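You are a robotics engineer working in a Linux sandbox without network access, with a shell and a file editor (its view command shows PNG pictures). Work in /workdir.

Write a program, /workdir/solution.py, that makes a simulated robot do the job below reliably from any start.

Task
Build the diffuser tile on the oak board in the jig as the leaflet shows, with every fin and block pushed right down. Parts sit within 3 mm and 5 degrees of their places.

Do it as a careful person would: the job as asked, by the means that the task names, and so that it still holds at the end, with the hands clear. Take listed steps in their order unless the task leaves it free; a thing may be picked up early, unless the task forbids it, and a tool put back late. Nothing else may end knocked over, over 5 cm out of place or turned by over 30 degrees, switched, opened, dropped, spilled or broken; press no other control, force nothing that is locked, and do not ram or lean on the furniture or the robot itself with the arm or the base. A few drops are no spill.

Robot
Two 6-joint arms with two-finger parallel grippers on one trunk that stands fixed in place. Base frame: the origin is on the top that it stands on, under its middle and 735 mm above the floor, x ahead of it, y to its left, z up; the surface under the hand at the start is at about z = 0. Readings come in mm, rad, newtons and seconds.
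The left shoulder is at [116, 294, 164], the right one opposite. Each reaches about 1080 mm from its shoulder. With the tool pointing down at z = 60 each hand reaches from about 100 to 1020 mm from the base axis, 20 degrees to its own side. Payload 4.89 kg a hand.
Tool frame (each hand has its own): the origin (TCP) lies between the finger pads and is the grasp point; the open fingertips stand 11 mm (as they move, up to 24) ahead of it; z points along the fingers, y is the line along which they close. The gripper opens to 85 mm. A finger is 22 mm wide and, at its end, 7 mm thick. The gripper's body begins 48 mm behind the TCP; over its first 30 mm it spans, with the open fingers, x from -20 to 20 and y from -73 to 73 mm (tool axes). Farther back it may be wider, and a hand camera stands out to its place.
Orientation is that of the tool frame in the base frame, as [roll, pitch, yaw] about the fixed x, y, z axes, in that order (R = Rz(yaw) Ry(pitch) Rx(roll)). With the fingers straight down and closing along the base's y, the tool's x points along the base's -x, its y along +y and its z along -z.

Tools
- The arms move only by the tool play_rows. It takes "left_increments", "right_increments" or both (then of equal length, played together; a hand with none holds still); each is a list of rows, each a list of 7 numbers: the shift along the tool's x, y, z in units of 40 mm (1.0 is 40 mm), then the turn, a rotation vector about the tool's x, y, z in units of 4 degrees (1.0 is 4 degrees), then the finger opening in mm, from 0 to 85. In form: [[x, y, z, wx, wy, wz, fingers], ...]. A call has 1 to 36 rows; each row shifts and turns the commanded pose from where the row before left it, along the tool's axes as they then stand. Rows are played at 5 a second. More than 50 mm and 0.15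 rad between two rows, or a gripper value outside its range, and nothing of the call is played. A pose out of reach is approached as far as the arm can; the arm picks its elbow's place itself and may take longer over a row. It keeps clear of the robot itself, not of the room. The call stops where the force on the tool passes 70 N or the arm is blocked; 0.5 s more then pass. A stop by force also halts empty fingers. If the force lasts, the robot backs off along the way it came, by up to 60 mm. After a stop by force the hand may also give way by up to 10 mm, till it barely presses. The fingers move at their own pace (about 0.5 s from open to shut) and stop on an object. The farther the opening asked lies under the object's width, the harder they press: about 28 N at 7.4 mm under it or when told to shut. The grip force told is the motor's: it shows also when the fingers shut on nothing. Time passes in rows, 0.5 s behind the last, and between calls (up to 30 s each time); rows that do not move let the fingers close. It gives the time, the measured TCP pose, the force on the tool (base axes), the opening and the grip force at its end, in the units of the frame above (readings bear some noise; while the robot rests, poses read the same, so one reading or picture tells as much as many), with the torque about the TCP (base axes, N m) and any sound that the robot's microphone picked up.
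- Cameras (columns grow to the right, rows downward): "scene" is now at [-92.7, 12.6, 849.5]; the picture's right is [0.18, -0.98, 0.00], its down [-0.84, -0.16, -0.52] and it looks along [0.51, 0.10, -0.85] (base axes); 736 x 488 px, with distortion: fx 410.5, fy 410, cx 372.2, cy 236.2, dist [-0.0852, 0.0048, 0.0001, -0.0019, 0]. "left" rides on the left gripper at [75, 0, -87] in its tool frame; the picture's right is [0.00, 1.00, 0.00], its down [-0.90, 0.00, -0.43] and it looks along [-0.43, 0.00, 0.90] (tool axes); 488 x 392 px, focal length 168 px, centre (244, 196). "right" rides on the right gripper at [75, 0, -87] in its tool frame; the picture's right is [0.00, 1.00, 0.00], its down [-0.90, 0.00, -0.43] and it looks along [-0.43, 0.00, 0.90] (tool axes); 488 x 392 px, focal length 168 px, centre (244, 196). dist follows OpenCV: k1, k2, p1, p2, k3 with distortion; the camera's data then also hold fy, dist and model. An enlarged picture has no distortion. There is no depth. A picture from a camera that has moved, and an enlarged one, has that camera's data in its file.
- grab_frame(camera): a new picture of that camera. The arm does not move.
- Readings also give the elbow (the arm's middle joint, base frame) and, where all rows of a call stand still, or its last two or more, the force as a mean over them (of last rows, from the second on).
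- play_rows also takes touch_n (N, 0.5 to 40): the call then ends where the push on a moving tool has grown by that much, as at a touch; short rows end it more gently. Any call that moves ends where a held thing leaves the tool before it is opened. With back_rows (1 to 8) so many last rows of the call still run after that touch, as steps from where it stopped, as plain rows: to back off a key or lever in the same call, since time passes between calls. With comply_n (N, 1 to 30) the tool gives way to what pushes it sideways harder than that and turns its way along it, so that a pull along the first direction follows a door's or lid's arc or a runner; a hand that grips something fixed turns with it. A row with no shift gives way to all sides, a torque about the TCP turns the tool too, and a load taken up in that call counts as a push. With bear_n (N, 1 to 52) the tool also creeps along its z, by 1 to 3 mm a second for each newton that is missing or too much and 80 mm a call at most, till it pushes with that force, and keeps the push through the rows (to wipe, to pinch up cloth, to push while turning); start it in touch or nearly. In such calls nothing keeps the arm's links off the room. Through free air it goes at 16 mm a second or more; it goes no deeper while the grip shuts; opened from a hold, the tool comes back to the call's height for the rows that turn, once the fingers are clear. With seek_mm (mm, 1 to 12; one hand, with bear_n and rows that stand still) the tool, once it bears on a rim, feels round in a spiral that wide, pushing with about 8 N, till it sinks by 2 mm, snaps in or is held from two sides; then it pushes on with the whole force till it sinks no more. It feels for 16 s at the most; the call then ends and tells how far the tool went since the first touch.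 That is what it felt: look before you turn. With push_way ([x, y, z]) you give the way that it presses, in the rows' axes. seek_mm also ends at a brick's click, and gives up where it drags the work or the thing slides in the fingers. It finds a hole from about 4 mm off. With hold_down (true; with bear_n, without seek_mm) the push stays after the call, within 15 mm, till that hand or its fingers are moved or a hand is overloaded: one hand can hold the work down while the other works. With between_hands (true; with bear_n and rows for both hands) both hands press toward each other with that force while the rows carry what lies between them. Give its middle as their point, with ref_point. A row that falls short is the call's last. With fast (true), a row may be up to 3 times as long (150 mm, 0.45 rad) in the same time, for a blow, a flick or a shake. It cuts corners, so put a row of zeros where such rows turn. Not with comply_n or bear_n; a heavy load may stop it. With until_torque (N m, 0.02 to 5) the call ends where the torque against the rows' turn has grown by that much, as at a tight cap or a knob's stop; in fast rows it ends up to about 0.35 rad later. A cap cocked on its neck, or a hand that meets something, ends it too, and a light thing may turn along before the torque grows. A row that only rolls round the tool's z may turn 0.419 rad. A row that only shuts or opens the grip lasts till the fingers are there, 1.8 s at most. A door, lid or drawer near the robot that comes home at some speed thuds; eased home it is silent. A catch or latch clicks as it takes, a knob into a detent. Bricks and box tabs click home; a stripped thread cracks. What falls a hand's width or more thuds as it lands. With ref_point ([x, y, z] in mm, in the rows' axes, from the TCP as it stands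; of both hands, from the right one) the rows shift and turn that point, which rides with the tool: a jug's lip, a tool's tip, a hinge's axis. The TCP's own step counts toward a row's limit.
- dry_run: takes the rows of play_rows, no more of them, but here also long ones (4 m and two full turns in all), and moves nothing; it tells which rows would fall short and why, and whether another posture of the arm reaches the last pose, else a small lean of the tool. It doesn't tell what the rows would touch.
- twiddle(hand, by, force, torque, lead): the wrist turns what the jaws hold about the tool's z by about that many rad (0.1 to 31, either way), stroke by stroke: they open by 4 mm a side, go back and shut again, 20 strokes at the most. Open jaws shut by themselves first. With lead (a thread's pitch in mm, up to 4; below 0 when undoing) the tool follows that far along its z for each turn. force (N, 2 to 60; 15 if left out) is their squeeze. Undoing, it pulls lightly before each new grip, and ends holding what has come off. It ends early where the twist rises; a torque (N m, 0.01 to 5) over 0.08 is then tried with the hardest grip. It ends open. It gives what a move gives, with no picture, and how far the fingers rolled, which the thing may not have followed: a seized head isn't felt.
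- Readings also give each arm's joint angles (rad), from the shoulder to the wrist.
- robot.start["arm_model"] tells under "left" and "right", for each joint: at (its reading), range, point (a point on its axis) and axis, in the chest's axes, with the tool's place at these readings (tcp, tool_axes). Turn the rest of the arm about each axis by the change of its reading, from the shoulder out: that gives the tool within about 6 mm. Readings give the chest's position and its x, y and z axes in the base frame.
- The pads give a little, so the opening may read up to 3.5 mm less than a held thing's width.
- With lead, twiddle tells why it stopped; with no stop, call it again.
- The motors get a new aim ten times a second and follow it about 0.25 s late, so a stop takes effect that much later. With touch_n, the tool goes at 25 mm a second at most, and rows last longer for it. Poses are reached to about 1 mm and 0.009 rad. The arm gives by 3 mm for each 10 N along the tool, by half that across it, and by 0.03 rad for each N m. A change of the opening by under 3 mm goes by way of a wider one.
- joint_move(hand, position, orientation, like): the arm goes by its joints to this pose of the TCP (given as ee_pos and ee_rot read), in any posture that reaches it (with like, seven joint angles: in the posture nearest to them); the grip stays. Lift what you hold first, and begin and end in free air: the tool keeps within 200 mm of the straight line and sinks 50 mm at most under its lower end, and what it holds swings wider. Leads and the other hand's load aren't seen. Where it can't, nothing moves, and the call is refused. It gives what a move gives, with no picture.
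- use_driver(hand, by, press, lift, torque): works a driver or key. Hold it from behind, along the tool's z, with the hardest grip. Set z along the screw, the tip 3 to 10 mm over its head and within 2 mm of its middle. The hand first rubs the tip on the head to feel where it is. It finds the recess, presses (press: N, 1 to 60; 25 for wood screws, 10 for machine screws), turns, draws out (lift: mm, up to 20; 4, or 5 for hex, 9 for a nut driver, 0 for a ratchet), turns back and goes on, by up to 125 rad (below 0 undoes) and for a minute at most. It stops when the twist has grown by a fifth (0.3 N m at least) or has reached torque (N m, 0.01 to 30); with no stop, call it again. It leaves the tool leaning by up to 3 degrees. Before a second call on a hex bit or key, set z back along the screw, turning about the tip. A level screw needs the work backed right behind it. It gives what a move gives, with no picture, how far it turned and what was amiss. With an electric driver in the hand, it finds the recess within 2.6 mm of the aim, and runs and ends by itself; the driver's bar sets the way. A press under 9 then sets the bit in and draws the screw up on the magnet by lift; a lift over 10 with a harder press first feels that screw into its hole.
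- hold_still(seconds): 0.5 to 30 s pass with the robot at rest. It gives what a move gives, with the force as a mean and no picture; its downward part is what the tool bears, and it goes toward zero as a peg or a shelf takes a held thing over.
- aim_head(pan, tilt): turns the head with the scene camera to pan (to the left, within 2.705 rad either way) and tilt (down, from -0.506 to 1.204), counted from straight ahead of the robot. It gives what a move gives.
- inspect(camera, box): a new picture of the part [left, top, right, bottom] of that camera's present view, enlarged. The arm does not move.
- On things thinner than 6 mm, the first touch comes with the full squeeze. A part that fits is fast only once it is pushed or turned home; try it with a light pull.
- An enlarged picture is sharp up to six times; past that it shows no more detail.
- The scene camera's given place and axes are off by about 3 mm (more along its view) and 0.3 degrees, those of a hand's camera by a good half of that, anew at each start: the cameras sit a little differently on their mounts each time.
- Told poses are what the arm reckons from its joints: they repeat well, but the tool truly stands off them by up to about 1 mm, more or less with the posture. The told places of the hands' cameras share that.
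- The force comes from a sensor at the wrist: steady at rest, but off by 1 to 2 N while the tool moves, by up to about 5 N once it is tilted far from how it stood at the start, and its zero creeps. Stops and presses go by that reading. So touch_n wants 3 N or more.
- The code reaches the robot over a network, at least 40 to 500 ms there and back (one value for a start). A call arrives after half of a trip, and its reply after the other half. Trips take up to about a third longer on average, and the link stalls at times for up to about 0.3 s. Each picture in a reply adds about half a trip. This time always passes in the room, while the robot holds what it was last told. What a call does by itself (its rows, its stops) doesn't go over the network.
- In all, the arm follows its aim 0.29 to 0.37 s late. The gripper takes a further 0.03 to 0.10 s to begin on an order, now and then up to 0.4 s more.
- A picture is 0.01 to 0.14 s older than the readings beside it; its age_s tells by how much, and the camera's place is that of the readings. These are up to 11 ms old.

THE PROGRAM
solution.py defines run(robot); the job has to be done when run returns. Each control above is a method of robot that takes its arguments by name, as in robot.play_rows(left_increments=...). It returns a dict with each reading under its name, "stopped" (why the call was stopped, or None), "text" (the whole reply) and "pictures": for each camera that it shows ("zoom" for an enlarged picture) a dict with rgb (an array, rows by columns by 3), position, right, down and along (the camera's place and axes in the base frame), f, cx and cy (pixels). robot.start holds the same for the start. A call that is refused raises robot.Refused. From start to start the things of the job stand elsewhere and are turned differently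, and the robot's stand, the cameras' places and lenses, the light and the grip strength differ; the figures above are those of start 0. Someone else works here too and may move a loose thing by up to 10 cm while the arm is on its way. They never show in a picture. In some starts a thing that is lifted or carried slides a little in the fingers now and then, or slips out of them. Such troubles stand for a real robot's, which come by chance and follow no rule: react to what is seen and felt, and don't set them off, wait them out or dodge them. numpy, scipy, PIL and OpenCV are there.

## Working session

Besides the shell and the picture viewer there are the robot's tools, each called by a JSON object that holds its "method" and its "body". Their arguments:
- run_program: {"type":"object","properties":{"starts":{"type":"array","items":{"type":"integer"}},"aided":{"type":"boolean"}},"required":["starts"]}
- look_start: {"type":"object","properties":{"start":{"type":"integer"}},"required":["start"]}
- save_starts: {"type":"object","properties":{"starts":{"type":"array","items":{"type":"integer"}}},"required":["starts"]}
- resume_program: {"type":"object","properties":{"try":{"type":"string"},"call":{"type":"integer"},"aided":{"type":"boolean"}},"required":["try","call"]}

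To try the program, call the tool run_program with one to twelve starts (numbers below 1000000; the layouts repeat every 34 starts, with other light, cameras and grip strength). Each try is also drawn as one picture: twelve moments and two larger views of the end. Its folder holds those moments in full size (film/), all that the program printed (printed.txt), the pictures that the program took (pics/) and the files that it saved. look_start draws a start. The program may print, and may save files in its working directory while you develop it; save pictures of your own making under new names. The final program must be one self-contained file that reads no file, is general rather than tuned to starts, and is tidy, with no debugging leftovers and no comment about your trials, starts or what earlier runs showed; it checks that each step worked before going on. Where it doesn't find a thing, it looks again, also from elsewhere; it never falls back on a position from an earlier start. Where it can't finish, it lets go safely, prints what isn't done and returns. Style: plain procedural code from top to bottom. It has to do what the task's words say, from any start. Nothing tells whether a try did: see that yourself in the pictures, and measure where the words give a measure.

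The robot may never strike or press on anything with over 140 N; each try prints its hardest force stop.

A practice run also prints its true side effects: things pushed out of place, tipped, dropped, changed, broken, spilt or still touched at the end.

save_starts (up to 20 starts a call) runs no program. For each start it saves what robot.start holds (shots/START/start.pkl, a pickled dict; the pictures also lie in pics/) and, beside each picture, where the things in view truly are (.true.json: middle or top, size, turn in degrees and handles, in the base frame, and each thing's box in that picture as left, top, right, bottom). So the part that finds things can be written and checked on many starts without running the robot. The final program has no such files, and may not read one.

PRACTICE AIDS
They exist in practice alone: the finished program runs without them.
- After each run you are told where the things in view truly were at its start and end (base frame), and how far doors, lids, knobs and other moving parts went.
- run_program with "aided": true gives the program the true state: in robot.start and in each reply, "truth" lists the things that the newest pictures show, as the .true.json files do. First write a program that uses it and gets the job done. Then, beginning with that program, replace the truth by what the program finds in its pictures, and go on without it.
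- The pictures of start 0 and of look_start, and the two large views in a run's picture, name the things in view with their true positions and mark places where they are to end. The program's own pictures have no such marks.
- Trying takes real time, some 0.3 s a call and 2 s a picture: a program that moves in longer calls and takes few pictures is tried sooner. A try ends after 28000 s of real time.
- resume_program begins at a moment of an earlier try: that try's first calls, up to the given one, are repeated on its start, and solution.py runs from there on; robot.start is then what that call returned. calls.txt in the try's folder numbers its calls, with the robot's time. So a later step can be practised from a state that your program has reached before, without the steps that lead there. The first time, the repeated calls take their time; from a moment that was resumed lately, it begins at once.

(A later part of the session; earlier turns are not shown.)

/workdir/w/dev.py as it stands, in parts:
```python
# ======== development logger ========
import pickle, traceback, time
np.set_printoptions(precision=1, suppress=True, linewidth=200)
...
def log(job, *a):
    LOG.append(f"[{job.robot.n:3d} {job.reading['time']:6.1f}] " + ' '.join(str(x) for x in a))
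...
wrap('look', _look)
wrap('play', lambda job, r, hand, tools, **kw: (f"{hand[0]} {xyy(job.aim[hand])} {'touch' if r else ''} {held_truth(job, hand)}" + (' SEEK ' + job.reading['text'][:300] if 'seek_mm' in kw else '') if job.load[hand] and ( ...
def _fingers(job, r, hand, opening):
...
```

{"method": "run_program", "body": {"starts": [140,157,146,163,137,143], "aided": true}}

```text
start 140: the program ran to its end; ended at 875 s after 376 calls; force stops 1, the hardest at 70 N; side effects: none; picture: runs/018_start140/film.png
truly, at the start (base frame, mm): walnut fin middle [314.0, -122.0, 26.0], turned -10.0 degrees; walnut fin middle [307.0, -158.0, 26.0], turned -10.0 degrees; walnut fin middle [301.0, -193.0, 26.0], turned -10.0 degrees; birch fin middle [303.0, 259.0, 29.0], turned -82.0 degrees; walnut fin middle [295.0, -229.0, 26.0], turned -10.0 degrees; medium teal block middle [304.0, -324.0, 23.0], turned -83.0 degrees; short yellow block middle [293.0, 421.0, 13.0], turned -74.0 degrees; tall red block middle [289.0, -394.0, 32.0], turned -62.0 degrees; short yellow block middle [378.0, 407.0, 13.0], turned -105.0 degrees; tall red block middle [377.0, -315.0, 32.0], turned -71.0 degrees; medium teal block middle [366.0, -394.0, 23.0], turned -79.0 degrees; tall red block middle [303.0, 499.0, 32.0], turned 20.0 degrees; medium teal block middle [158.0, -295.0, 23.0], turned -103.0 degrees; leaflet middle [580.0, 245.0, 133.0], turned -77.0 degrees; leaflet middle [566.0, -300.0, 133.0], turned 90.0 degrees; fin stand middle [304.0, -175.0, 8.0], turned -10.0 degrees
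truly, at the end (base frame, mm): birch fin middle [254.0, 29.0, 35.0], turned -90.0 degrees; walnut fin middle [324.0, 100.0, 38.0], turned 0.0 degrees; birch fin middle [301.0, 29.0, 35.0], turned -90.0 degrees; walnut fin middle [324.0, 52.0, 38.0], turned 0.0 degrees; birch fin middle [348.0, 29.0, 35.0], turned -90.0 degrees; walnut fin middle [301.0, 139.0, 13.0], turned 0.0 degrees; birch fin middle [395.0, 29.0, 35.0], turned -90.0 degrees; walnut fin middle [295.0, -229.0, 26.0], turned -10.0 degrees; medium teal block middle [304.0, -324.0, 23.0], turned -83.0 degrees; short yellow block middle [293.0, 421.0, 13.0], turned -74.0 degrees; tall red block middle [289.0, -394.0, 32.0], turned -62.0 degrees; short yellow block middle [378.0, 407.0, 13.0], turned -105.0 degrees; tall red block middle [377.0, -315.0, 32.0], turned -71.0 degrees; medium teal block middle [366.0, -394.0, 23.0], turned -79.0 degrees; tall red block middle [303.0, 499.0, 32.0], turned 20.0 degrees; medium teal block middle [158.0, -295.0, 23.0], turned -103.0 degrees
birch fin 3: injected drop
walnut fin 2: the walnut part slipped out of the fingers
walnut fin 2: the walnut fin 2 does not go in
walnut fin 2: the walnut fin 2 does not go in
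walnut fin 2: the walnut fin 2 does not go in
walnut fin 2: the walnut fin 2 does not go in
walnut fin 2: stopped in row 1 (right hand): the force on the tool passed its limit at 70 N (the readings are from after the stop); the commanded pose is now the measured one
walnut fin 2: the walnut part slipped out of the fingers
walnut fin 2: stopped in row 3 (right hand): the held thing left the tool; the commanded pose is now the measured one
walnut fin 2: the walnut part slipped out of the fingers
walnut fin 2: the other hand did not get hold of the fin
walnut fin 2: the walnut part slipped out of the fingers
Stopped: gave up on the walnut fin 2. Not done: walnut fin 2, walnut fin 3, walnut fin 4, yellow block of the back row, teal block of the back row, red block of the back row, yellow block of the middle row, teal block of the middle row, red block of the middle row, yellow block of the front row, teal block of the front row, red block of the front row.
calls 376 pics 68 [373  871.7]

start 157: the program ran to its end; ended at 1206 s after 496 calls; force stops 0; side effects: none; picture: runs/018_start157/film.png
truly, at the start (base frame, mm): birch fin middle [185.0, 351.0, 29.0], turned -95.0 degrees; walnut fin middle [233.0, -29.0, 26.0], turned -8.0 degrees; birch fin middle [220.0, 347.0, 29.0], turned -95.0 degrees; walnut fin middle [228.0, -64.0, 26.0], turned -8.0 degrees; birch fin middle [256.0, 344.0, 29.0], turned -95.0 degrees; walnut fin middle [223.0, -100.0, 26.0], turned -8.0 degrees; birch fin middle [292.0, 341.0, 29.0], turned -95.0 degrees; walnut fin middle [218.0, -136.0, 26.0], turned -8.0 degrees; medium teal block middle [297.0, -228.0, 23.0], turned -71.0 degrees; short yellow block middle [322.0, 469.0, 13.0], turned -60.0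 degrees; tall red block middle [308.0, -322.0, 32.0], turned -101.0 degrees; short yellow block middle [413.0, 508.0, 13.0], turned -90.0 degrees; tall red block middle [373.0, -157.0, 32.0], turned -92.0 degrees; medium teal block middle [397.0, -286.0, 23.0], turned -59.0 degrees; tall red block middle [376.0, 397.0, 32.0], turned -86.0 degrees; medium teal block middle [184.0, -209.0, 23.0], turned -91.0 degrees
truly, at the end (base frame, mm): birch fin middle [256.0, 130.0, 35.0], turned -90.0 degrees; walnut fin middle [326.0, 200.0, 38.0], turned 0.0 degrees; birch fin middle [303.0, 130.0, 35.0], turned -90.0 degrees; walnut fin middle [326.0, 153.0, 38.0], turned 0.0 degrees; birch fin middle [350.0, 130.0, 35.0], turned -90.0 degrees; walnut fin middle [116.0, 131.0, 20.0], turned 0.0 degrees; birch fin middle [397.0, 130.0, 35.0], turned -90.0 degrees; walnut fin middle [27.0, -111.0, 20.0], turned 150.0 degrees; medium teal block middle [297.0, -228.0, 23.0], turned -71.0 degrees; short yellow block middle [322.0, 469.0, 13.0], turned -60.0 degrees; tall red block middle [308.0, -322.0, 32.0], turned -101.0 degrees; short yellow block middle [413.0, 508.0, 13.0], turned -90.0 degrees; tall red block middle [373.0, -157.0, 32.0], turned -92.0 degrees; medium teal block middle [397.0, -286.0, 23.0], turned -59.0 degrees; tall red block middle [376.0, 397.0, 32.0], turned -86.0 degrees; medium teal block middle [184.0, -209.0, 23.0], turned -91.0 degrees
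birch fin 1: the birch part slipped out of the fingers
birch fin 3: the birch part slipped out of the fingers
walnut fin 2: the walnut part slipped out of the fingers
walnut fin 2: stopped in row 3 (left hand): the held thing left the tool; the commanded pose is now the measured one
walnut fin 2: the walnut fin 2 does not go in
walnut fin 2: the walnut fin 2 does not go in
walnut fin 2: the walnut fin 2 does not go in
walnut fin 2: the walnut fin 2 does not go in
walnut fin 2: the walnut fin 2 does not go in
walnut fin 2: the walnut fin 2 does not go in
walnut fin 2: the walnut fin 2 does not go in
walnut fin 2: the walnut fin 2 does not go in
walnut fin 2: the walnut fin 2 does not go in
Stopped: gave up on the walnut fin 2. Not done: walnut fin 2, walnut fin 3, walnut fin 4, yellow block of the back row, teal block of the back row, red block of the back row, yellow block of the middle row, teal block of the middle row, red block of the middle row, yellow block of the front row, teal block of the front row, red block of the front row.
calls 496 pics 81 [494 1204.0]

start 146: the program ran to its end; ended at 1796 s after 620 calls; force stops 0; side effects: none; picture: runs/018_start146/film.png
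truly, at the start (base frame, mm): birch fin middle [225.0, -292.0, 29.0], turned -18.0 degrees; walnut fin middle [635.0, -213.0, 26.0], turned 90.0 degrees; birch fin middle [236.0, -258.0, 29.0], turned -18.0 degrees; walnut fin middle [671.0, -213.0, 26.0], turned 90.0 degrees; birch fin middle [247.0, -224.0, 29.0], turned -18.0 degrees; walnut fin middle [707.0, -213.0, 26.0], turned 90.0 degrees; birch fin middle [259.0, -190.0, 29.0], turned -18.0 degrees; walnut fin middle [743.0, -213.0, 26.0], turned 90.0 degrees; medium teal block middle [845.0, -195.0, 23.0], turned -106.0 degrees; short yellow block middle [67.0, -284.0, 13.0], turned 20.0 degrees; tall red block middle [926.0, -226.0, 32.0], turned 31.0 degrees; short yellow block middle [44.0, -103.0, 13.0], turned -1.0 degrees; tall red block middle [792.0, -86.0, 32.0], turned 53.0 degrees; medium teal block middle [926.0, -136.0, 23.0], turned -22.0 degrees; tall red block middle [87.0, -192.0, 32.0], turned -34.0 degrees; medium teal block middle [725.0, -351.0, 23.0], turned 16.0 degrees
truly, at the end (base frame, mm): birch fin middle [313.0, -467.0, 3.0], turned 79.0 degrees; walnut fin middle [635.0, -213.0, 26.0], turned 90.0 degrees; birch fin middle [470.0, -198.0, 35.0], turned 180.0 degrees; walnut fin middle [671.0, -213.0, 26.0], turned 90.0 degrees; birch fin middle [470.0, -151.0, 35.0], turned 0.0 degrees; walnut fin middle [707.0, -213.0, 26.0], turned 90.0 degrees; birch fin middle [470.0, -104.0, 35.0], turned 0.0 degrees; walnut fin middle [743.0, -213.0, 26.0], turned 90.0 degrees; medium teal block middle [845.0, -195.0, 23.0], turned -106.0 degrees; short yellow block middle [67.0, -284.0, 13.0], turned 20.0 degrees; tall red block middle [926.0, -226.0, 32.0], turned 31.0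 degrees; short yellow block middle [44.0, -103.0, 13.0], turned -1.0 degrees; tall red block middle [792.0, -86.0, 32.0], turned 53.0 degrees; medium teal block middle [926.0, -136.0, 23.0], turned -22.0 degrees; tall red block middle [87.0, -192.0, 32.0], turned -34.0 degrees; medium teal block middle [725.0, -351.0, 23.0], turned 16.0 degrees
birch fin 3: the birch fin 3 is not right down
birch fin 3: the birch part slipped out of the fingers
birch fin 3: the birch part slipped out of the fingers
birch fin 3: the fingers did not close on the birch part
birch fin 3: the birch part slipped out of the fingers
birch fin 4: the birch part slipped out of the fingers
birch fin 4: the fingers did not close on the birch part
birch fin 4: the fingers did not close on the birch part
birch fin 4: the fingers did not close on the birch part
birch fin 4: no birch part is found that a hand can take
birch fin 4: no birch part is found that a hand can take
birch fin 4: no birch part is found that a hand can take
birch fin 4: no birch part is found that a hand can take
birch fin 4: no birch part is found that a hand can take
birch fin 4: no birch part is found that a hand can take
birch fin 4: no birch part is found that a hand can take
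Stopped: gave up on the birch fin 4. Not done: birch fin 4, walnut fin 1, walnut fin 2, walnut fin 3, walnut fin 4, yellow block of the back row, teal block of the back row, red block of the back row, yellow block of the middle row, teal block of the middle row, red block of the middle row, yellow block of the front row, teal block of the front row, red block of the front row.
calls 620 pics 145 [618 1792.0]

start 163: the program ran to its end; ended at 1638 s after 692 calls; force stops 0; side effects: none; picture: runs/018_start163/film.png
truly, at the start (base frame, mm): birch fin middle [774.0, 197.0, 29.0], turned -167.0 degrees; walnut fin middle [371.0, 165.0, 26.0], turned -96.0 degrees; birch fin middle [782.0, 162.0, 29.0], turned -167.0 degrees; walnut fin middle [335.0, 169.0, 26.0], turned -96.0 degrees; birch fin middle [790.0, 127.0, 29.0], turned -167.0 degrees; walnut fin middle [300.0, 173.0, 26.0], turned -96.0 degrees; birch fin middle [798.0, 92.0, 29.0], turned -167.0 degrees; walnut fin middle [264.0, 176.0, 26.0], turned -96.0 degrees; medium teal block middle [191.0, 76.0, 23.0], turned -152.0 degrees; short yellow block middle [933.0, 154.0, 13.0], turned -173.0 degrees; tall red block middle [98.0, 196.0, 32.0], turned 175.0 degrees; short yellow block middle [934.0, -70.0, 13.0], turned 175.0 degrees; tall red block middle [273.0, -3.0, 32.0], turned -146.0 degrees; medium teal block middle [115.0, 124.0, 23.0], turned -141.0 degrees; tall red block middle [1045.0, -37.0, 32.0], turned -56.0 degrees; medium teal block middle [191.0, 160.0, 23.0], turned 171.0 degrees
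truly, at the end (base frame, mm): birch fin middle [530.0, 145.0, 35.0], turned -180.0 degrees; walnut fin middle [601.0, 74.0, 38.0], turned -90.0 degrees; birch fin middle [530.0, 98.0, 35.0], turned -180.0 degrees; walnut fin middle [554.0, 74.0, 38.0], turned -90.0 degrees; birch fin middle [530.0, 4.0, 35.0], turned -180.0 degrees; walnut fin middle [507.0, 74.0, 38.0], turned -90.0 degrees; birch fin middle [531.0, 51.0, 35.0], turned -180.0 degrees; walnut fin middle [460.0, 74.0, 38.0], turned -90.0 degrees; medium teal block middle [483.0, 74.0, 41.0], turned -90.0 degrees; short yellow block middle [531.0, 27.0, 31.0], turned -180.0 degrees; tall red block middle [531.0, 74.0, 50.0], turned 90.0 degrees; short yellow block middle [483.0, 122.0, 31.0], turned 90.0 degrees; tall red block middle [484.0, 27.0, 50.0], turned -90.0 degrees; medium teal block middle [530.0, 121.0, 41.0], turned -90.0 degrees; tall red block middle [577.0, 122.0, 50.0], turned 90.0 degrees; medium teal block middle [578.0, 27.0, 41.0], turned -180.0 degrees
birch fin 1: injected drop
birch fin 2: the birch part slipped out of the fingers
walnut fin 1: the walnut part slipped out of the fingers
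walnut fin 3: injected drop
walnut fin 3: the walnut part slipped out of the fingers
walnut fin 4: the walnut part slipped out of the fingers
yellow block of the back row: injected drop
yellow block of the middle row: the yellow part slipped out of the fingers
red block of the middle row: the red part slipped out of the fingers
yellow block of the front row: the yellow part slipped out of the fingers
red block of the front row: the red part slipped out of the fingers
The tile is built.
calls 692 pics 105 [688 1632.2]

start 137: the program ran to its end; ended at 1655 s after 765 calls; force stops 0; side effects: none; picture: runs/018_start137/film.png
truly, at the start (base frame, mm): birch fin middle [825.0, 111.0, 29.0], turned 176.0 degrees; walnut fin middle [427.0, 114.0, 26.0], turned -103.0 degrees; birch fin middle [823.0, 75.0, 29.0], turned 176.0 degrees; walnut fin middle [392.0, 122.0, 26.0], turned -103.0 degrees; birch fin middle [820.0, 39.0, 29.0], turned 176.0 degrees; walnut fin middle [357.0, 130.0, 26.0], turned -103.0 degrees; birch fin middle [817.0, 3.0, 29.0], turned 176.0 degrees; walnut fin middle [321.0, 138.0, 26.0], turned -103.0 degrees; medium teal block middle [258.0, 53.0, 23.0], turned -179.0 degrees; short yellow block middle [837.0, 240.0, 13.0], turned -143.0 degrees; tall red block middle [142.0, 91.0, 32.0], turned 175.0 degrees; short yellow block middle [959.0, 3.0, 13.0], turned 168.0 degrees; tall red block middle [306.0, -11.0, 32.0], turned 163.0 degrees; medium teal block middle [221.0, -12.0, 23.0], turned -169.0 degrees; tall red block middle [995.0, 84.0, 32.0], turned -151.0 degrees; medium teal block middle [233.0, 114.0, 23.0], turned -165.0 degrees
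truly, at the end (base frame, mm): birch fin middle [580.0, 145.0, 35.0], turned 180.0 degrees; walnut fin middle [651.0, 75.0, 38.0], turned -90.0 degrees; birch fin middle [580.0, 98.0, 35.0], turned 0.0 degrees; walnut fin middle [557.0, 75.0, 38.0], turned -90.0 degrees; birch fin middle [580.0, 51.0, 35.0], turned 180.0 degrees; walnut fin middle [510.0, 75.0, 38.0], turned -90.0 degrees; birch fin middle [580.0, 4.0, 35.0], turned 180.0 degrees; walnut fin middle [603.0, 75.0, 38.0], turned -90.0 degrees; medium teal block middle [533.0, 75.0, 41.0], turned 180.0 degrees; short yellow block middle [580.0, 27.0, 31.0], turned -180.0 degrees; tall red block middle [533.0, 27.0, 50.0], turned 180.0 degrees; short yellow block middle [534.0, 122.0, 31.0], turned 90.0 degrees; tall red block middle [580.0, 74.0, 50.0], turned 180.0 degrees; medium teal block middle [580.0, 121.0, 41.0], turned -179.0 degrees; tall red block middle [627.0, 122.0, 50.0], turned 179.0 degrees; medium teal block middle [627.0, 27.0, 41.0], turned -90.0 degrees
birch fin 2: the birch part slipped out of the fingers
birch fin 3: the birch part slipped out of the fingers
birch fin 3: the birch part slipped out of the fingers
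birch fin 3: the birch part slipped out of the fingers
birch fin 3: the fingers did not close on the birch part
birch fin 3: the fingers did not close on the birch part
birch fin 3: the birch part slipped out of the fingers
walnut fin 1: the walnut part slipped out of the fingers
walnut fin 2: injected drop
walnut fin 3: the walnut part slipped out of the fingers
walnut fin 4: the walnut part slipped out of the fingers
walnut fin 4: the walnut part slipped out of the fingers
teal block of the back row: the teal part slipped out of the fingers
red block of the back row: the red part slipped out of the fingers
yellow block of the middle row: the yellow part slipped out of the fingers
yellow block of the middle row: the yellow part slipped out of the fingers
yellow block of the front row: the yellow part slipped out of the fingers
The tile is built.
calls 765 pics 128 [761 1650.0]

start 143: the program ran to its end; ended at 2232 s after 937 calls; force stops 0; side effects: none; picture: runs/018_start143/film.png
truly, at the start (base frame, mm): birch fin middle [745.0, 87.0, 29.0], turned -178.0 degrees; walnut fin middle [388.0, 120.0, 26.0], turned -100.0 degrees; birch fin middle [746.0, 51.0, 29.0], turned -178.0 degrees; walnut fin middle [353.0, 126.0, 26.0], turned -100.0 degrees; birch fin middle [747.0, 15.0, 29.0], turned -178.0 degrees; walnut fin middle [317.0, 132.0, 26.0], turned -100.0 degrees; birch fin middle [749.0, -21.0, 29.0], turned -178.0 degrees; walnut fin middle [282.0, 138.0, 26.0], turned -100.0 degrees; medium teal block middle [291.0, 1.0, 23.0], turned 168.0 degrees; short yellow block middle [850.0, 165.0, 13.0], turned 172.0 degrees; tall red block middle [120.0, 69.0, 32.0], turned 179.0 degrees; short yellow block middle [906.0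, 53.0, 13.0], turned -159.0 degrees; tall red block middle [219.0, -3.0, 32.0], turned -128.0 degrees; medium teal block middle [91.0, -8.0, 23.0], turned -91.0 degrees; tall red block middle [775.0, 171.0, 32.0], turned 164.0 degrees; medium teal block middle [144.0, 149.0, 23.0], turned -66.0 degrees
truly, at the end (base frame, mm): birch fin middle [530.0, 5.0, 35.0], turned 180.0 degrees; walnut fin middle [600.0, 76.0, 38.0], turned -90.0 degrees; birch fin middle [530.0, 99.0, 35.0], turned 180.0 degrees; walnut fin middle [553.0, 76.0, 38.0], turned -90.0 degrees; birch fin middle [530.0, 146.0, 35.0], turned 180.0 degrees; walnut fin middle [506.0, 76.0, 38.0], turned -90.0 degrees; birch fin middle [530.0, 52.0, 35.0], turned 180.0 degrees; walnut fin middle [459.0, 76.0, 38.0], turned -90.0 degrees; medium teal block middle [577.0, 28.0, 41.0], turned -90.0 degrees; short yellow block middle [530.0, 28.0, 31.0], turned 180.0 degrees; tall red block middle [577.0, 123.0, 50.0], turned 180.0 degrees; short yellow block middle [577.0, 75.0, 31.0], turned 180.0 degrees; tall red block middle [529.0, 75.0, 50.0], turned 180.0 degrees; medium teal block middle [530.0, 122.0, 41.0], turned 0.0 degrees; tall red block middle [483.0, 28.0, 50.0], turned 180.0 degrees; medium teal block middle [482.0, 76.0, 41.0], turned 0.0 degrees
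birch fin 1: injected drop
birch fin 2: the birch part slipped out of the fingers
birch fin 4: the birch part slipped out of the fingers
birch fin 4: the birch part slipped out of the fingers
walnut fin 3: the walnut part slipped out of the fingers
yellow block of the back row: the yellow part slipped out of the fingers
teal block of the middle row: the teal part slipped out of the fingers
red block of the middle row: the red part slipped out of the fingers
yellow block of the front row: the yellow part slipped out of the fingers
teal block of the front row: the fingers did not close on the teal part
solution.py:884: RuntimeWarning: overflow encountered in square
  near = [np.exp(-(gap / blur) ** 2) for gap in view.gaps]
teal block of the front row: the fingers did not close on the teal part
red block of the front row: the red part slipped out of the fingers
red block of the front row: the seat is out of reach
red block of the front row: the seat is out of reach
red block of the front row: the seat is out of reach
red block of the front row: the seat is out of reach
red block of the front row: the seat is out of reach
red block of the front row: the seat is out of reach
red block of the front row: the seat is out of reach
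red block of the front row: the seat is out of reach
red block of the front row: the seat is out of reach
red block of the front row: the seat is out of reach
Stopped: gave up on the red block of the front row. Not done: red block of the front row.
calls 937 pics 201 [934 2227.7]
```

```bash
cd /workdir; grep -v " play \|push" runs/018_start140/log.txt | sed -n '16,200p' | cut -c1-210
```

```text
[107  231.1] look_closely #22 r b(195.7,245.3,6.0,-82.5) err[-0.3  0.3  0. ] -0
[111  240.2] grasp r birch [167.   6.  46.] (195.7,245.3,55.9,97.5) tilt 0 open 28.0 gap 11 w 6.0 
[119  254.1] press_home birch fin 4 done
[123  259.2] look_closely #23 r w(313.7,-122.1,6.0,-10.1) err[-0.3 -0.1  0. ] -0
[128  268.8] grasp r walnut [167.   6.  40.] (313.7,-122.1,49.9,169.9) tilt 0 open 28.0 gap 5 w 6.0 
[136  285.3] press_home walnut fin 1 done
[138  288.3] look_closely #24 r w(307.8,-157.6,6.0,-10.1) err[0.8 0.4 0. ] -0
[142  296.9] grasp r walnut [167.   6.  40.] (307.8,-157.6,49.9,169.9) tilt 0 open 28.0 gap 5 w 6.0 
[147  304.2] INJECT down 0.09 at [325.1, 53.8, 118.9] w 0.0
[155  315.9] fit_part #27 walnut score 0.30 mid [324.8  55.5  37.9] yaw -180 tilt 176 TRUE ([325.0, 54.0, 38.0], 0.0, 0)
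[159  335.4] drag walnut to [279.8  55.5  37.9] TRUE {'name': 'walnut fin', 'centre': [324.0, 54.0, 38.0], 'size': [167.0, 6.0, 40.0], 'yaw': 0.0, 'tilt': 0, 'foot_top_z': [18.0, 58.0]}
[167  347.3] fit_part #30 walnut score 0.37 mid [326.3  51.3  38.2] yaw -0 tilt 171 TRUE ([324.0, 54.0, 38.0], 0.0, 0)
[167  347.3] drag walnut to [326.3  51.3  38.2] TRUE {'name': 'walnut fin', 'centre': [324.0, 54.0, 38.0], 'size': [167.0, 6.0, 40.0], 'yaw': 0.0, 'tilt': 0, 'foot_top_z': [18.0, 58.0]}
[173  362.8] fit_part #33 walnut score 0.29 mid [325.7  59.2  39.1] yaw -0 tilt 166 TRUE ([324.0, 54.0, 38.0], 0.0, 0)
[181  378.1] fit_part #36 walnut score 0.31 mid [325.2  54.4  37.9] yaw 180 tilt 179 TRUE ([324.0, 54.0, 38.0], 0.0, 0)
[186  398.6] drag walnut to [280.2  54.4  37.9] TRUE {'name': 'walnut fin', 'centre': [324.0, 54.0, 38.0], 'size': [167.0, 6.0, 40.0], 'yaw': 0.0, 'tilt': 0, 'foot_top_z': [18.0, 58.0]}
[194  410.5] fit_part #39 walnut score 0.35 mid [325.6  52.2  37.7] yaw -180 tilt 174 TRUE ([324.0, 54.0, 38.0], 0.0, 0)
[196  421.0] look_closely #40 r w(301.4,-193.2,6.0,-10.2) err[ 0.4 -0.2  0. ] -0
[200  430.1] grasp r walnut [167.   6.  40.] (301.4,-193.2,49.9,169.8) tilt 0 open 28.0 gap 5 w 6.0 
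left_ee_pos: [60.4, 203.4, 638.7]
left_ee_rot: [3.142, -0.002, 2.239]
left_ft_force: [0.1, -0.2, -0.2]
left_mean force: [-0.36, 0.13, -0.25]
left_ft_torque: [0.03, 0.01, -0.04]
left_width: 85.2
left_finger_force: 0.1
left_joint angles: [0.901, -0.372, 0.0, 0.983, 0.609, 1.571, -0.002]
le
[205  455.3] SETBACK in insert the walnut fin 2 does not go in [('right', '(325.9,54.0,101.5,178.9)', 6.0)]
[213  470.7] set_down r (85.9,-119.5,43.9,178.9)
[220  483.4] fit_part #43 walnut score 0.44 mid [  86.9 -118.8   19.6] yaw -2 tilt 1 TRUE ([87.0, -119.0, 20.0], -1.0, 0)
[222  492.2] look_closely #44 r w(86.9,-119.1,0.0,-1.4) err[-0.1 -0.1  0. ] -0
[227  502.2] grasp r walnut [167.   6.  40.] (86.9,-119.1,43.9,178.6) tilt 0 open 28.0 gap 19 w 6.0 
left_ee_pos: [60.4, 203.4, 638.7]
left_ee_rot: [3.142, -0.002, 2.239]
left_ft_force: [-0.3, 0.2, -0.3]
left_mean force: [-0.46, 0.68, -0.13]
left_ft_torque: [-0.02, -0.04, -0.02]
left_width: 85.2
left_finger_force: 0.1
left_joint angles: [0.901, -0.372, 0.0, 0.983, 0.609, 1.571, -0.002]

[233  522.6] SETBACK in insert the walnut fin 2 does not go in [('right', '(326.3,59.0,82.6,179.8)', 6.0)]
[240  537.3] set_down r (85.9,-89.5,43.9,-120.2)
[246  544.5] fit_part #47 walnut score 0.48 mid [ 84.8 -90.2  20.1] yaw 60 tilt 1 TRUE ([85.0, -91.0, 20.0], 60.0, 0)
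[248  555.7] look_closely #48 r w(84.9,-90.4,0.0,59.7) err[-0.1  0.6  0. ] -0
[252  564.2] grasp r walnut [167.   6.  40.] (84.9,-90.4,43.9,-120.3) tilt 0 open 28.0 gap 7 w 6.0 
left_ee_pos: [60.4, 203.4, 638.7]
left_ee_rot: [3.142, -0.002, 2.239]
left_ft_force: [-0.2, 0.2, -0.5]
left_mean force: [-0.16, 0.21, -0.49]
left_ft_torque: [-0.03, -0.02, -0.01]
left_width: 85.2
left_finger_force: 0.0
left_joint angles: [0.901, -0.372, 0.0, 0.983, 0.609, 1.571, -0.002]

[258  585.0] SETBACK in insert the walnut fin 2 does not go in [('right', '(326.0,60.0,82.7,179.6)', 6.0)]
[264  599.2] set_down r (85.9,-89.5,43.9,-120.4)
[270  606.4] fit_part #51 walnut score 0.47 mid [ 86.  -89.4  20.2] yaw -121 tilt 1 TRUE ([85.0, -90.0, 20.0], 60.0, 0)
[273  618.2] look_closely #52 r w(85.4,-89.8,0.0,59.6) err[0.4 0.2 0. ] -0
[277  627.4] grasp r walnut [167.   6.  40.] (85.4,-89.8,43.9,-120.4) tilt 0 open 28.0 gap 7 w 6.0 
left_ee_pos: [60.4, 203.4, 638.7]
left_ee_rot: [3.142, -0.002, 2.239]
left_ft_force: [0.0, 0.4, -0.2]
left_mean force: [-0.13, 0.27, -0.21]
left_ft_torque: [-0.05, 0.0, -0.03]
left_width: 85.2
left_finger_force: 0.2
left_joint angles: [0.901, -0.372, 0.0, 0.983, 0.609, 1.571, -0.002]
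lef
[282  652.2] SETBACK in insert the walnut fin 2 does not go in [('right', '(326.4,54.0,101.4,-179.6)', 6.0)]
[290  668.1] set_down r (85.9,-89.5,43.9,-119.6)
[296  675.3] fit_part #55 walnut score 0.87 mid [ 68.9 -80.3   3.2] yaw -119 tilt 88 TRUE ([69.0, -81.0, 3.0], 61.0, 90)
[312  708.0] fit_part #58 walnut score 0.50 mid [  3.5 -70.3   2.2] yaw 59 tilt 91 TRUE ([3.0, -71.0, 3.0], 59.0, 90)
[327  742.6] fit_part #61 walnut score 0.66 mid [  0.9 -80.6   2.6] yaw -120 tilt 85 TRUE ([1.0, -81.0, 3.0], 60.0, 90)
[342  777.4] fit_part #64 walnut score 0.48 mid [-14.3 -68.6   1.8] yaw 55 tilt 90 TRUE ([-14.0, -69.0, 3.0], 55.0, 90)
[357  812.6] fit_part #67 walnut score 0.63 mid [-10.8 -80.1   2.2] yaw 57 tilt 89 TRUE ([-11.0, -81.0, 3.0], 57.0, 90)
[364  838.2] grasp r walnut [167.  40.   6.] (-36.3,-119.1,23.6,-122.5) tilt 0 open 62.0 gap 7 w 40.0 RELAY
[371  863.4] SETBACK in hand_over the other hand did not get hold of the fin [('left', '(600.0,101.8,441.8,-180.0)', 28.1), ('right', '(553.3,-0.6,369.0,-179.8)', 40.0)]
```

```bash
cd /workdir; sed -i "s/(' SEEK ' + job.reading\['text'\]\[:300\] if 'seek_mm' in kw else '')/(' SEEK ' + ' \/ '.join(l[:150] for l in job.reading['text'].split(chr(10)) if not re.match('(left|right)(_| joints)|chest|time', l)) if 'seek_mm' in kw else '')/; s/^import pickle, traceback, time/import pickle, traceback, time, re/" w/dev.py; cat > w/lg.sh <<'E'
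# w/lg.sh RUN [from to] [all]
f=/workdir/runs/$1/log.txt
grep "^\[" $f | awk -v a=${2:-0} -v b=${3:-9999} '{s=$0; sub(/^\[ */,"",s); n=s+0; if(n>=a&&n<=b) print}' | if [ -n "$4" ]; then cat; else grep -v "\] play \|\] push"; fi | sed "s/'name': //; s/'centre': //; s/'size': \[[^]]*\], //; s/'foot_top_z': //" | cut -c1-${W:-200}
E
sh w/lg.sh 018_start140 196 215 all; echo; sh w/lg.sh 018_start140 278 380 all
```

```text
[196  421.0] look_closely #40 r w(301.4,-193.2,6.0,-10.2) err[ 0.4 -0.2  0. ] -0
[200  430.1] play r (301.4,-193.2,129.9,169.8)  true-held [ 0.  -0.5  0.1] tilt 0 z[86.0, 126.0]
[200  430.1] grasp r walnut [167.   6.  40.] (301.4,-193.2,49.9,169.8) tilt 0 open 28.0 gap 5 w 6.0 
[201  433.1] play r (325.2,54.0,144.2,179.9)  true-held [0.7 0.1 0.2] tilt 0 z[100.0, 140.0]
[202  434.1] play r (325.2,54.0,118.2,179.9)  true-held [ 0.2 -0.  -0.3] tilt 0 z[75.0, 115.0]
[203  436.5] play r (325.1,54.0,101.5,-180.0) touch true-held [ 0.1 -0.  -0.4] tilt 0 z[58.0, 98.0]
[204  437.9] play r (325.1,54.1,101.5,-180.0) touch true-held [ 0.1 -0.1 -0.4] tilt 0 z[58.0, 98.0]
[204  437.9] push left 41.3 f [-0.2  0.1  0.8]
[205  455.3] play r (325.9,54.0,101.5,178.9)  true-held [ 1.  -0.1 -0.4] tilt 0 z[58.0, 98.0] SEEK time: 455.3
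[205  455.3] SETBACK in insert the walnut fin 2 does not go in [('right', '(325.9,54.0,101.5,178.9)', 6.0)]
[206  456.9] play r (325.9,54.0,150.0,178.9)  true-held [ 0.6 -0.9  0.1] tilt 0 z[103.0, 144.0]
[207  459.6] play r (85.9,-119.5,123.9,178.9)  true-held [ 0.5 -0.1 -0.2] tilt 0 z[78.0, 119.0]
[208  460.5] play r (85.9,-119.5,123.9,178.9)  true-held [ 0.2 -0.6 -0.5] tilt 0 z[80.0, 121.0]
[209  461.6] play r (85.9,-119.5,123.9,178.9)  true-held [ 0.5 -0.5 -0.7] tilt 0 z[80.0, 120.0]
[210  464.7] play r (85.9,-119.5,63.9,178.9)  true-held [ 0.6 -0.9 -0.4] tilt 0 z[20.0, 60.0]
[211  467.4] play r (86.9,-119.1,43.3,178.7) touch true-held [-0.1  0.1 -0.6] tilt 0 z[0.0, 40.0]
[213  470.7] set_down r (85.9,-119.5,43.9,178.9)

[278  630.0] play r (325.2,54.0,144.2,179.9)  true-held [ 0.3 -0.5 -0.1] tilt 0 z[100.0, 141.0]
[279  630.9] play r (325.2,54.0,118.2,179.9)  true-held [ 0.8  0.2 -0. ] tilt 0 z[74.0, 115.0]
[280  633.4] play r (325.9,54.6,101.6,180.0) touch true-held [ 0.9 -0.7 -0.3] tilt 0 z[58.0, 98.0]
[281  634.8] play r (325.7,54.4,101.6,180.0) touch true-held [ 0.7 -0.6 -0.3] tilt 0 z[58.0, 98.0]
[281  634.8] push left 41.4 f [0.  0.3 0.9]
[282  652.2] play r (326.4,54.0,101.4,-179.6)  true-held [ 0.5 -0.  -0.5] tilt 0 z[58.0, 98.0] SEEK time: 652.2
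[282  652.2] SETBACK in insert the walnut fin 2 does not go in [('right', '(326.4,54.0,101.4,-179.6)', 6.0)]
[283  653.8] play r (326.4,54.0,150.0,-179.6)  true-held [ 0.3 -0.  -0.7] tilt 0 z[103.0, 143.0]
[284  656.7] play r (85.9,-89.5,123.9,-119.6)  true-held [ 0.8 -0.5 -0.6] tilt 1 z[77.0, 119.0]
[285  657.7] play r (85.9,-89.5,123.9,-119.6)  true-held [ 1.1  0.3 -0.9] tilt 1 z[79.0, 121.0]
[286  658.7] play r (85.9,-89.5,123.9,-119.6)  true-held [ 0.5 -0.2 -1. ] tilt 0 z[81.0, 121.0]
[287  662.0] play r (85.9,-89.5,63.9,-119.6)  true-held [ 0.9  0.5 -0.5] tilt 0 z[20.0, 62.0]
[288  664.8] play r (85.9,-89.8,43.0,-119.5) touch true-held [ 0.7  0.6 -0.9] tilt 0 z[0.0, 40.0]
[290  668.1] set_down r (85.9,-89.5,43.9,-119.6)
[296  675.3] fit_part #55 walnut score 0.87 mid [ 68.9 -80.3   3.2] yaw -119 tilt 88 TRUE ([69.0, -81.0, 3.0], 61.0, 90)
[304  697.7] SETBACK in play stopped in row 1 (right hand): the force on the tool passed its limit at 70 N (the readings are from after the stop); the commanded pose is now the measured one [('right',
[312  708.0] fit_part #58 walnut score 0.50 mid [  3.5 -70.3   2.2] yaw 59 tilt 91 TRUE ([3.0, -71.0, 3.0], 59.0, 90)
[319  729.6] SETBACK in play the walnut part slipped out of the fingers [('right', '(-21.0,-111.0,100.4,-121.1)', 0.0)]
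[327  742.6] fit_part #61 walnut score 0.66 mid [  0.9 -80.6   2.6] yaw -120 tilt 85 TRUE ([1.0, -81.0, 3.0], 60.0, 90)
[333  763.4] SETBACK in play stopped in row 3 (right hand): the held thing left the tool; the commanded pose is now the measured one [('right', '(-20.8,-122.0,29.9,-120.1)', 0.0)]
[342  777.4] fit_part #64 walnut score 0.48 mid [-14.3 -68.6   1.8] yaw 55 tilt 90 TRUE ([-14.0, -69.0, 3.0], 55.0, 90)
[349  799.6] SETBACK in play the walnut part slipped out of the fingers [('right', '(-41.2,-106.5,100.5,-124.9)', 0.0)]
[357  812.6] fit_part #67 walnut score 0.63 mid [-10.8 -80.1   2.2] yaw 57 tilt 89 TRUE ([-11.0, -81.0, 3.0], 57.0, 90)
[364  838.2] play r (-35.8,-119.4,103.6,-122.5)  true-held [ 9.7  0.1 29.8] tilt 92 z[1.0, 104.0]
[364  838.2] grasp r walnut [167.  40.   6.] (-36.3,-119.1,23.6,-122.5) tilt 0 open 62.0 gap 7 w 40.0 RELAY
[365  846.8] play r (553.4,-0.2,369.0,-179.8)  true-held [24.   0.2 44.8] tilt 46 z[258.0, 387.0]
[366  847.8] play r (553.4,-0.2,369.0,-179.8)  true-held [23.8 -0.8 44.9] tilt 46 z[258.0, 387.0]
[371  863.4] SETBACK in hand_over the other hand did not get hold of the fin [('left', '(600.0,101.8,441.8,-180.0)', 28.1), ('right', '(553.3,-0.6,369.0,-179.8)', 40.0)]
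[373  871.7] SETBACK in play the walnut part slipped out of the fingers [('right', '(236.3,100.0,172.2,116.8)', 0.0)]
```

```bash
cd /workdir; W=190 sh w/lg.sh 018_start157 40 330; grep INJECT runs/018_start157/log.txt | head -0
```

```text
[ 41  110.3] calibrate right True board (325.0,129.9,0.1,-89.9) mount [ 77.2  -0.2 -86.9]
[ 44  114.9] look_closely #15 r b(292.2,341.5,6.0,85.1) err[ 0.2  0.5 -0. ] 0
[ 48  123.4] grasp r birch [167.   6.  46.] (292.2,341.5,55.9,-94.9) tilt 0 open 28.0 gap 6 w 6.1 
[ 50  126.2] INJECT travel 0.08 at [311.1, 315.2, 138.0] w 0.0
[ 50  126.2] SETBACK in play the birch part slipped out of the fingers [('right', '(311.1,315.2,138.0,-94.4)', 0.0)]
[ 60  137.9] fit_part #18 birch score 0.41 mid [291.5 340.5  29.1] yaw -95 tilt 1 TRUE ([291.0, 340.0, 29.0], -95.0, 0)
[ 62  146.5] look_closely #19 r b(291.1,339.0,6.0,85.1) err[ 0.1 -1.   0. ] 0
[ 66  155.7] grasp r birch [167.   6.  46.] (291.1,339.0,55.9,-94.9) tilt 0 open 28.0 gap 5 w 6.1 
[ 75  171.4] press_home birch fin 1 done
[ 77  174.1] look_closely #20 r b(256.3,344.2,6.0,85.0) err[0.3 0.2 0. ] 0
[ 81  182.6] grasp r birch [167.   6.  46.] (256.3,344.2,55.9,-95.0) tilt 0 open 28.0 gap 6 w 6.1 
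[ 92  206.0] press_home birch fin 2 done
[ 95  209.6] look_closely #21 r b(220.3,346.5,6.0,85.1) err[ 0.3 -0.5  0. ] 0
[ 99  218.9] grasp r birch [167.   6.  46.] (220.3,346.5,55.9,-94.9) tilt 0 open 28.0 gap 6 w 6.1 
[101  222.1] INJECT travel 0.32 at [262.8, 265.7, 141.4] w 0.0
[101  222.1] SETBACK in play the birch part slipped out of the fingers [('right', '(262.8,265.7,141.4,-92.6)', 0.0)]
[112  238.2] fit_part #24 birch score 0.38 mid [256.3 297.8  35.8] yaw 86 tilt 11 TRUE ([256.0, 297.0, 35.0], -94.0, 11)
[117  254.7] grasp r birch [167.   6.  46.] (261.3,299.3,62.2,85.8) tilt 11 open 28.0 gap 14 w 6.1 RELAY
[124  268.8] set_down r (115.5,130.3,49.9,145.8)
[126  270.1] look_closely #25 r b(114.9,130.7,0.0,-33.8) err[-0.1 -0.3  0. ] 0
[130  279.1] grasp r birch [167.   6.  46.] (114.9,130.7,49.9,146.2) tilt 0 open 28.0 gap 25 w 6.1 
[140  295.1] press_home birch fin 3 done
[143  298.5] look_closely #26 r b(183.8,342.3,6.0,-95.0) err[-0.2 -8.7  0. ] 0
[147  307.6] grasp r birch [167.   6.  46.] (179.7,295.5,55.9,85.0) tilt 0 open 28.0 gap 11 w 6.1 RELAY
[152  319.0] set_down r (111.2,83.5,49.9,84.7)
[154  320.4] look_closely #27 r b(115.9,139.4,0.0,-95.3) err[-0.1  1.4  0. ] -0
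[158  329.4] grasp r birch [167.   6.  46.] (115.9,139.4,49.9,84.7) tilt 0 open 28.0 gap 25 w 6.1 
[167  344.2] press_home birch fin 4 done
[169  347.5] look_closely #28 r w(233.6,-28.9,6.0,-8.2) err[ 0.6  0.1 -0. ] -0
[173  356.6] grasp r walnut [167.   6.  40.] (233.6,-28.9,49.9,171.8) tilt 0 open 28.0 gap 5 w 6.1 
[181  372.5] press_home walnut fin 1 done
[183  375.1] look_closely #29 r w(228.1,-64.4,6.0,-8.1) err[ 0.1 -0.4  0. ] -0
[187  383.6] grasp r walnut [167.   6.  40.] (228.1,-64.4,49.9,171.9) tilt 0 open 28.0 gap 5 w 6.1 
[192  390.8] INJECT down 0.13 at [325.1, 152.9, 118.6] w 0.0
[192  390.8] SETBACK in play the walnut part slipped out of the fingers [('right', '(325.1,152.9,118.6,-179.5)', 0.0)]
[200  402.5] fit_part #32 walnut score 0.30 mid [324.8 153.6  38.5] yaw 0 tilt 179 TRUE ([325.0, 153.0, 38.0], 0.0, 0)
[206  418.6] fit_part #35 walnut score 0.38 mid [324.9 152.9  38.9] yaw 0 tilt 180 TRUE ([325.0, 153.0, 38.0], 0.0, 0)
[206  418.6] drag walnut to [324.9 152.9  38.9] TRUE {'walnut fin', [325.0, 153.0, 38.0], 'yaw': 0.0, 'tilt': 0, [18.0, 58.0]}
[213  435.7] fit_part #38 walnut score 0.30 mid [325.7 153.5  38.2] yaw -180 tilt 179 TRUE ([325.0, 153.0, 38.0], 0.0, 0)
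[220  453.0] fit_part #41 walnut score 0.37 mid [325.4 153.3  37.9] yaw -180 tilt 179 TRUE ([325.0, 153.0, 38.0], 0.0, 0)
[220  453.0] drag walnut to [325.4 153.3  37.9] TRUE {'walnut fin', [325.0, 153.0, 38.0], 'yaw': 0.0, 'tilt': 0, [18.0, 58.0]}
[226  467.8] fit_part #44 walnut score 0.36 mid [324.8 150.4  38.2] yaw 0 tilt 171 TRUE ([325.0, 153.0, 38.0], 0.0, 0)
[232  496.3] SETBACK in play stopped in row 3 (left hand): the held thing left the tool; the commanded pose is now the measured one [('left', '(280.6,147.8,81.2,-89.9)', 60.1)]
[242  514.2] fit_part #47 walnut score 0.31 mid [325.8 155.2  39. ] yaw -180 tilt 174 TRUE ([325.0, 153.0, 38.0], 0.0, 0)
[244  524.3] look_closely #48 r w(223.4,-100.3,6.0,-8.2) err[ 0.4 -0.3 -0. ] -0
[248  532.8] grasp r walnut [167.   6.  40.] (223.4,-100.3,49.9,171.8) tilt 0 open 28.0 gap 5 w 6.1 
[255  554.3] SETBACK in insert the walnut fin 2 does not go in [('right', '(325.5,158.7,82.4,179.8)', 6.1)]
[261  567.3] set_down r (115.5,130.3,43.9,179.8)
[267  575.7] fit_part #51 walnut score 0.51 mid [115.7 130.9  21.8] yaw 180 tilt 1 TRUE ([116.0, 131.0, 20.0], 0.0, 0)
[269  585.4] look_closely #52 r w(115.3,130.9,0.0,-0.3) err[-0.7 -0.1  0. ] -0
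[273  594.6] grasp r walnut [167.   6.  40.] (115.3,130.9,43.9,179.7) tilt 0 open 28.0 gap 19 w 6.1 
[279  620.1] SETBACK in insert the walnut fin 2 does not go in [('right', '(325.1,153.6,101.8,179.8)', 6.1)]
[286  634.2] set_down r (115.5,130.3,43.9,179.8)
[292  642.7] fit_part #55 walnut score 0.51 mid [116.  130.3  21.5] yaw 180 tilt 1 TRUE ([116.0, 130.0, 20.0], 0.0, 0)
[294  652.1] look_closely #56 r w(115.8,130.0,0.0,-0.2) err[-0.2 -0.   0. ] -0
[298  661.3] grasp r walnut [167.   6.  40.] (115.8,130.0,43.9,179.8) tilt 0 open 28.0 gap 19 w 6.1 
[305  682.7] SETBACK in insert the walnut fin 2 does not go in [('right', '(325.7,159.1,82.3,-179.9)', 6.1)]
[311  696.0] set_down r (115.5,130.3,43.9,-179.9)
[317  704.4] fit_part #59 walnut score 0.52 mid [115.2 130.5  20.8] yaw 0 tilt 1 TRUE ([115.0, 130.0, 20.0], 0.0, 0)
[319  713.7] look_closely #60 r w(115.3,130.2,0.0,0.0) err[0.3 0.2 0. ] 0
[323  722.8] grasp r walnut [167.   6.  40.] (115.3,130.2,43.9,-180.0) tilt 0 open 28.0 gap 19 w 6.1 
[329  748.5] SETBACK in insert the walnut fin 2 does not go in [('right', '(325.8,152.2,100.3,179.3)', 6.1)]
```

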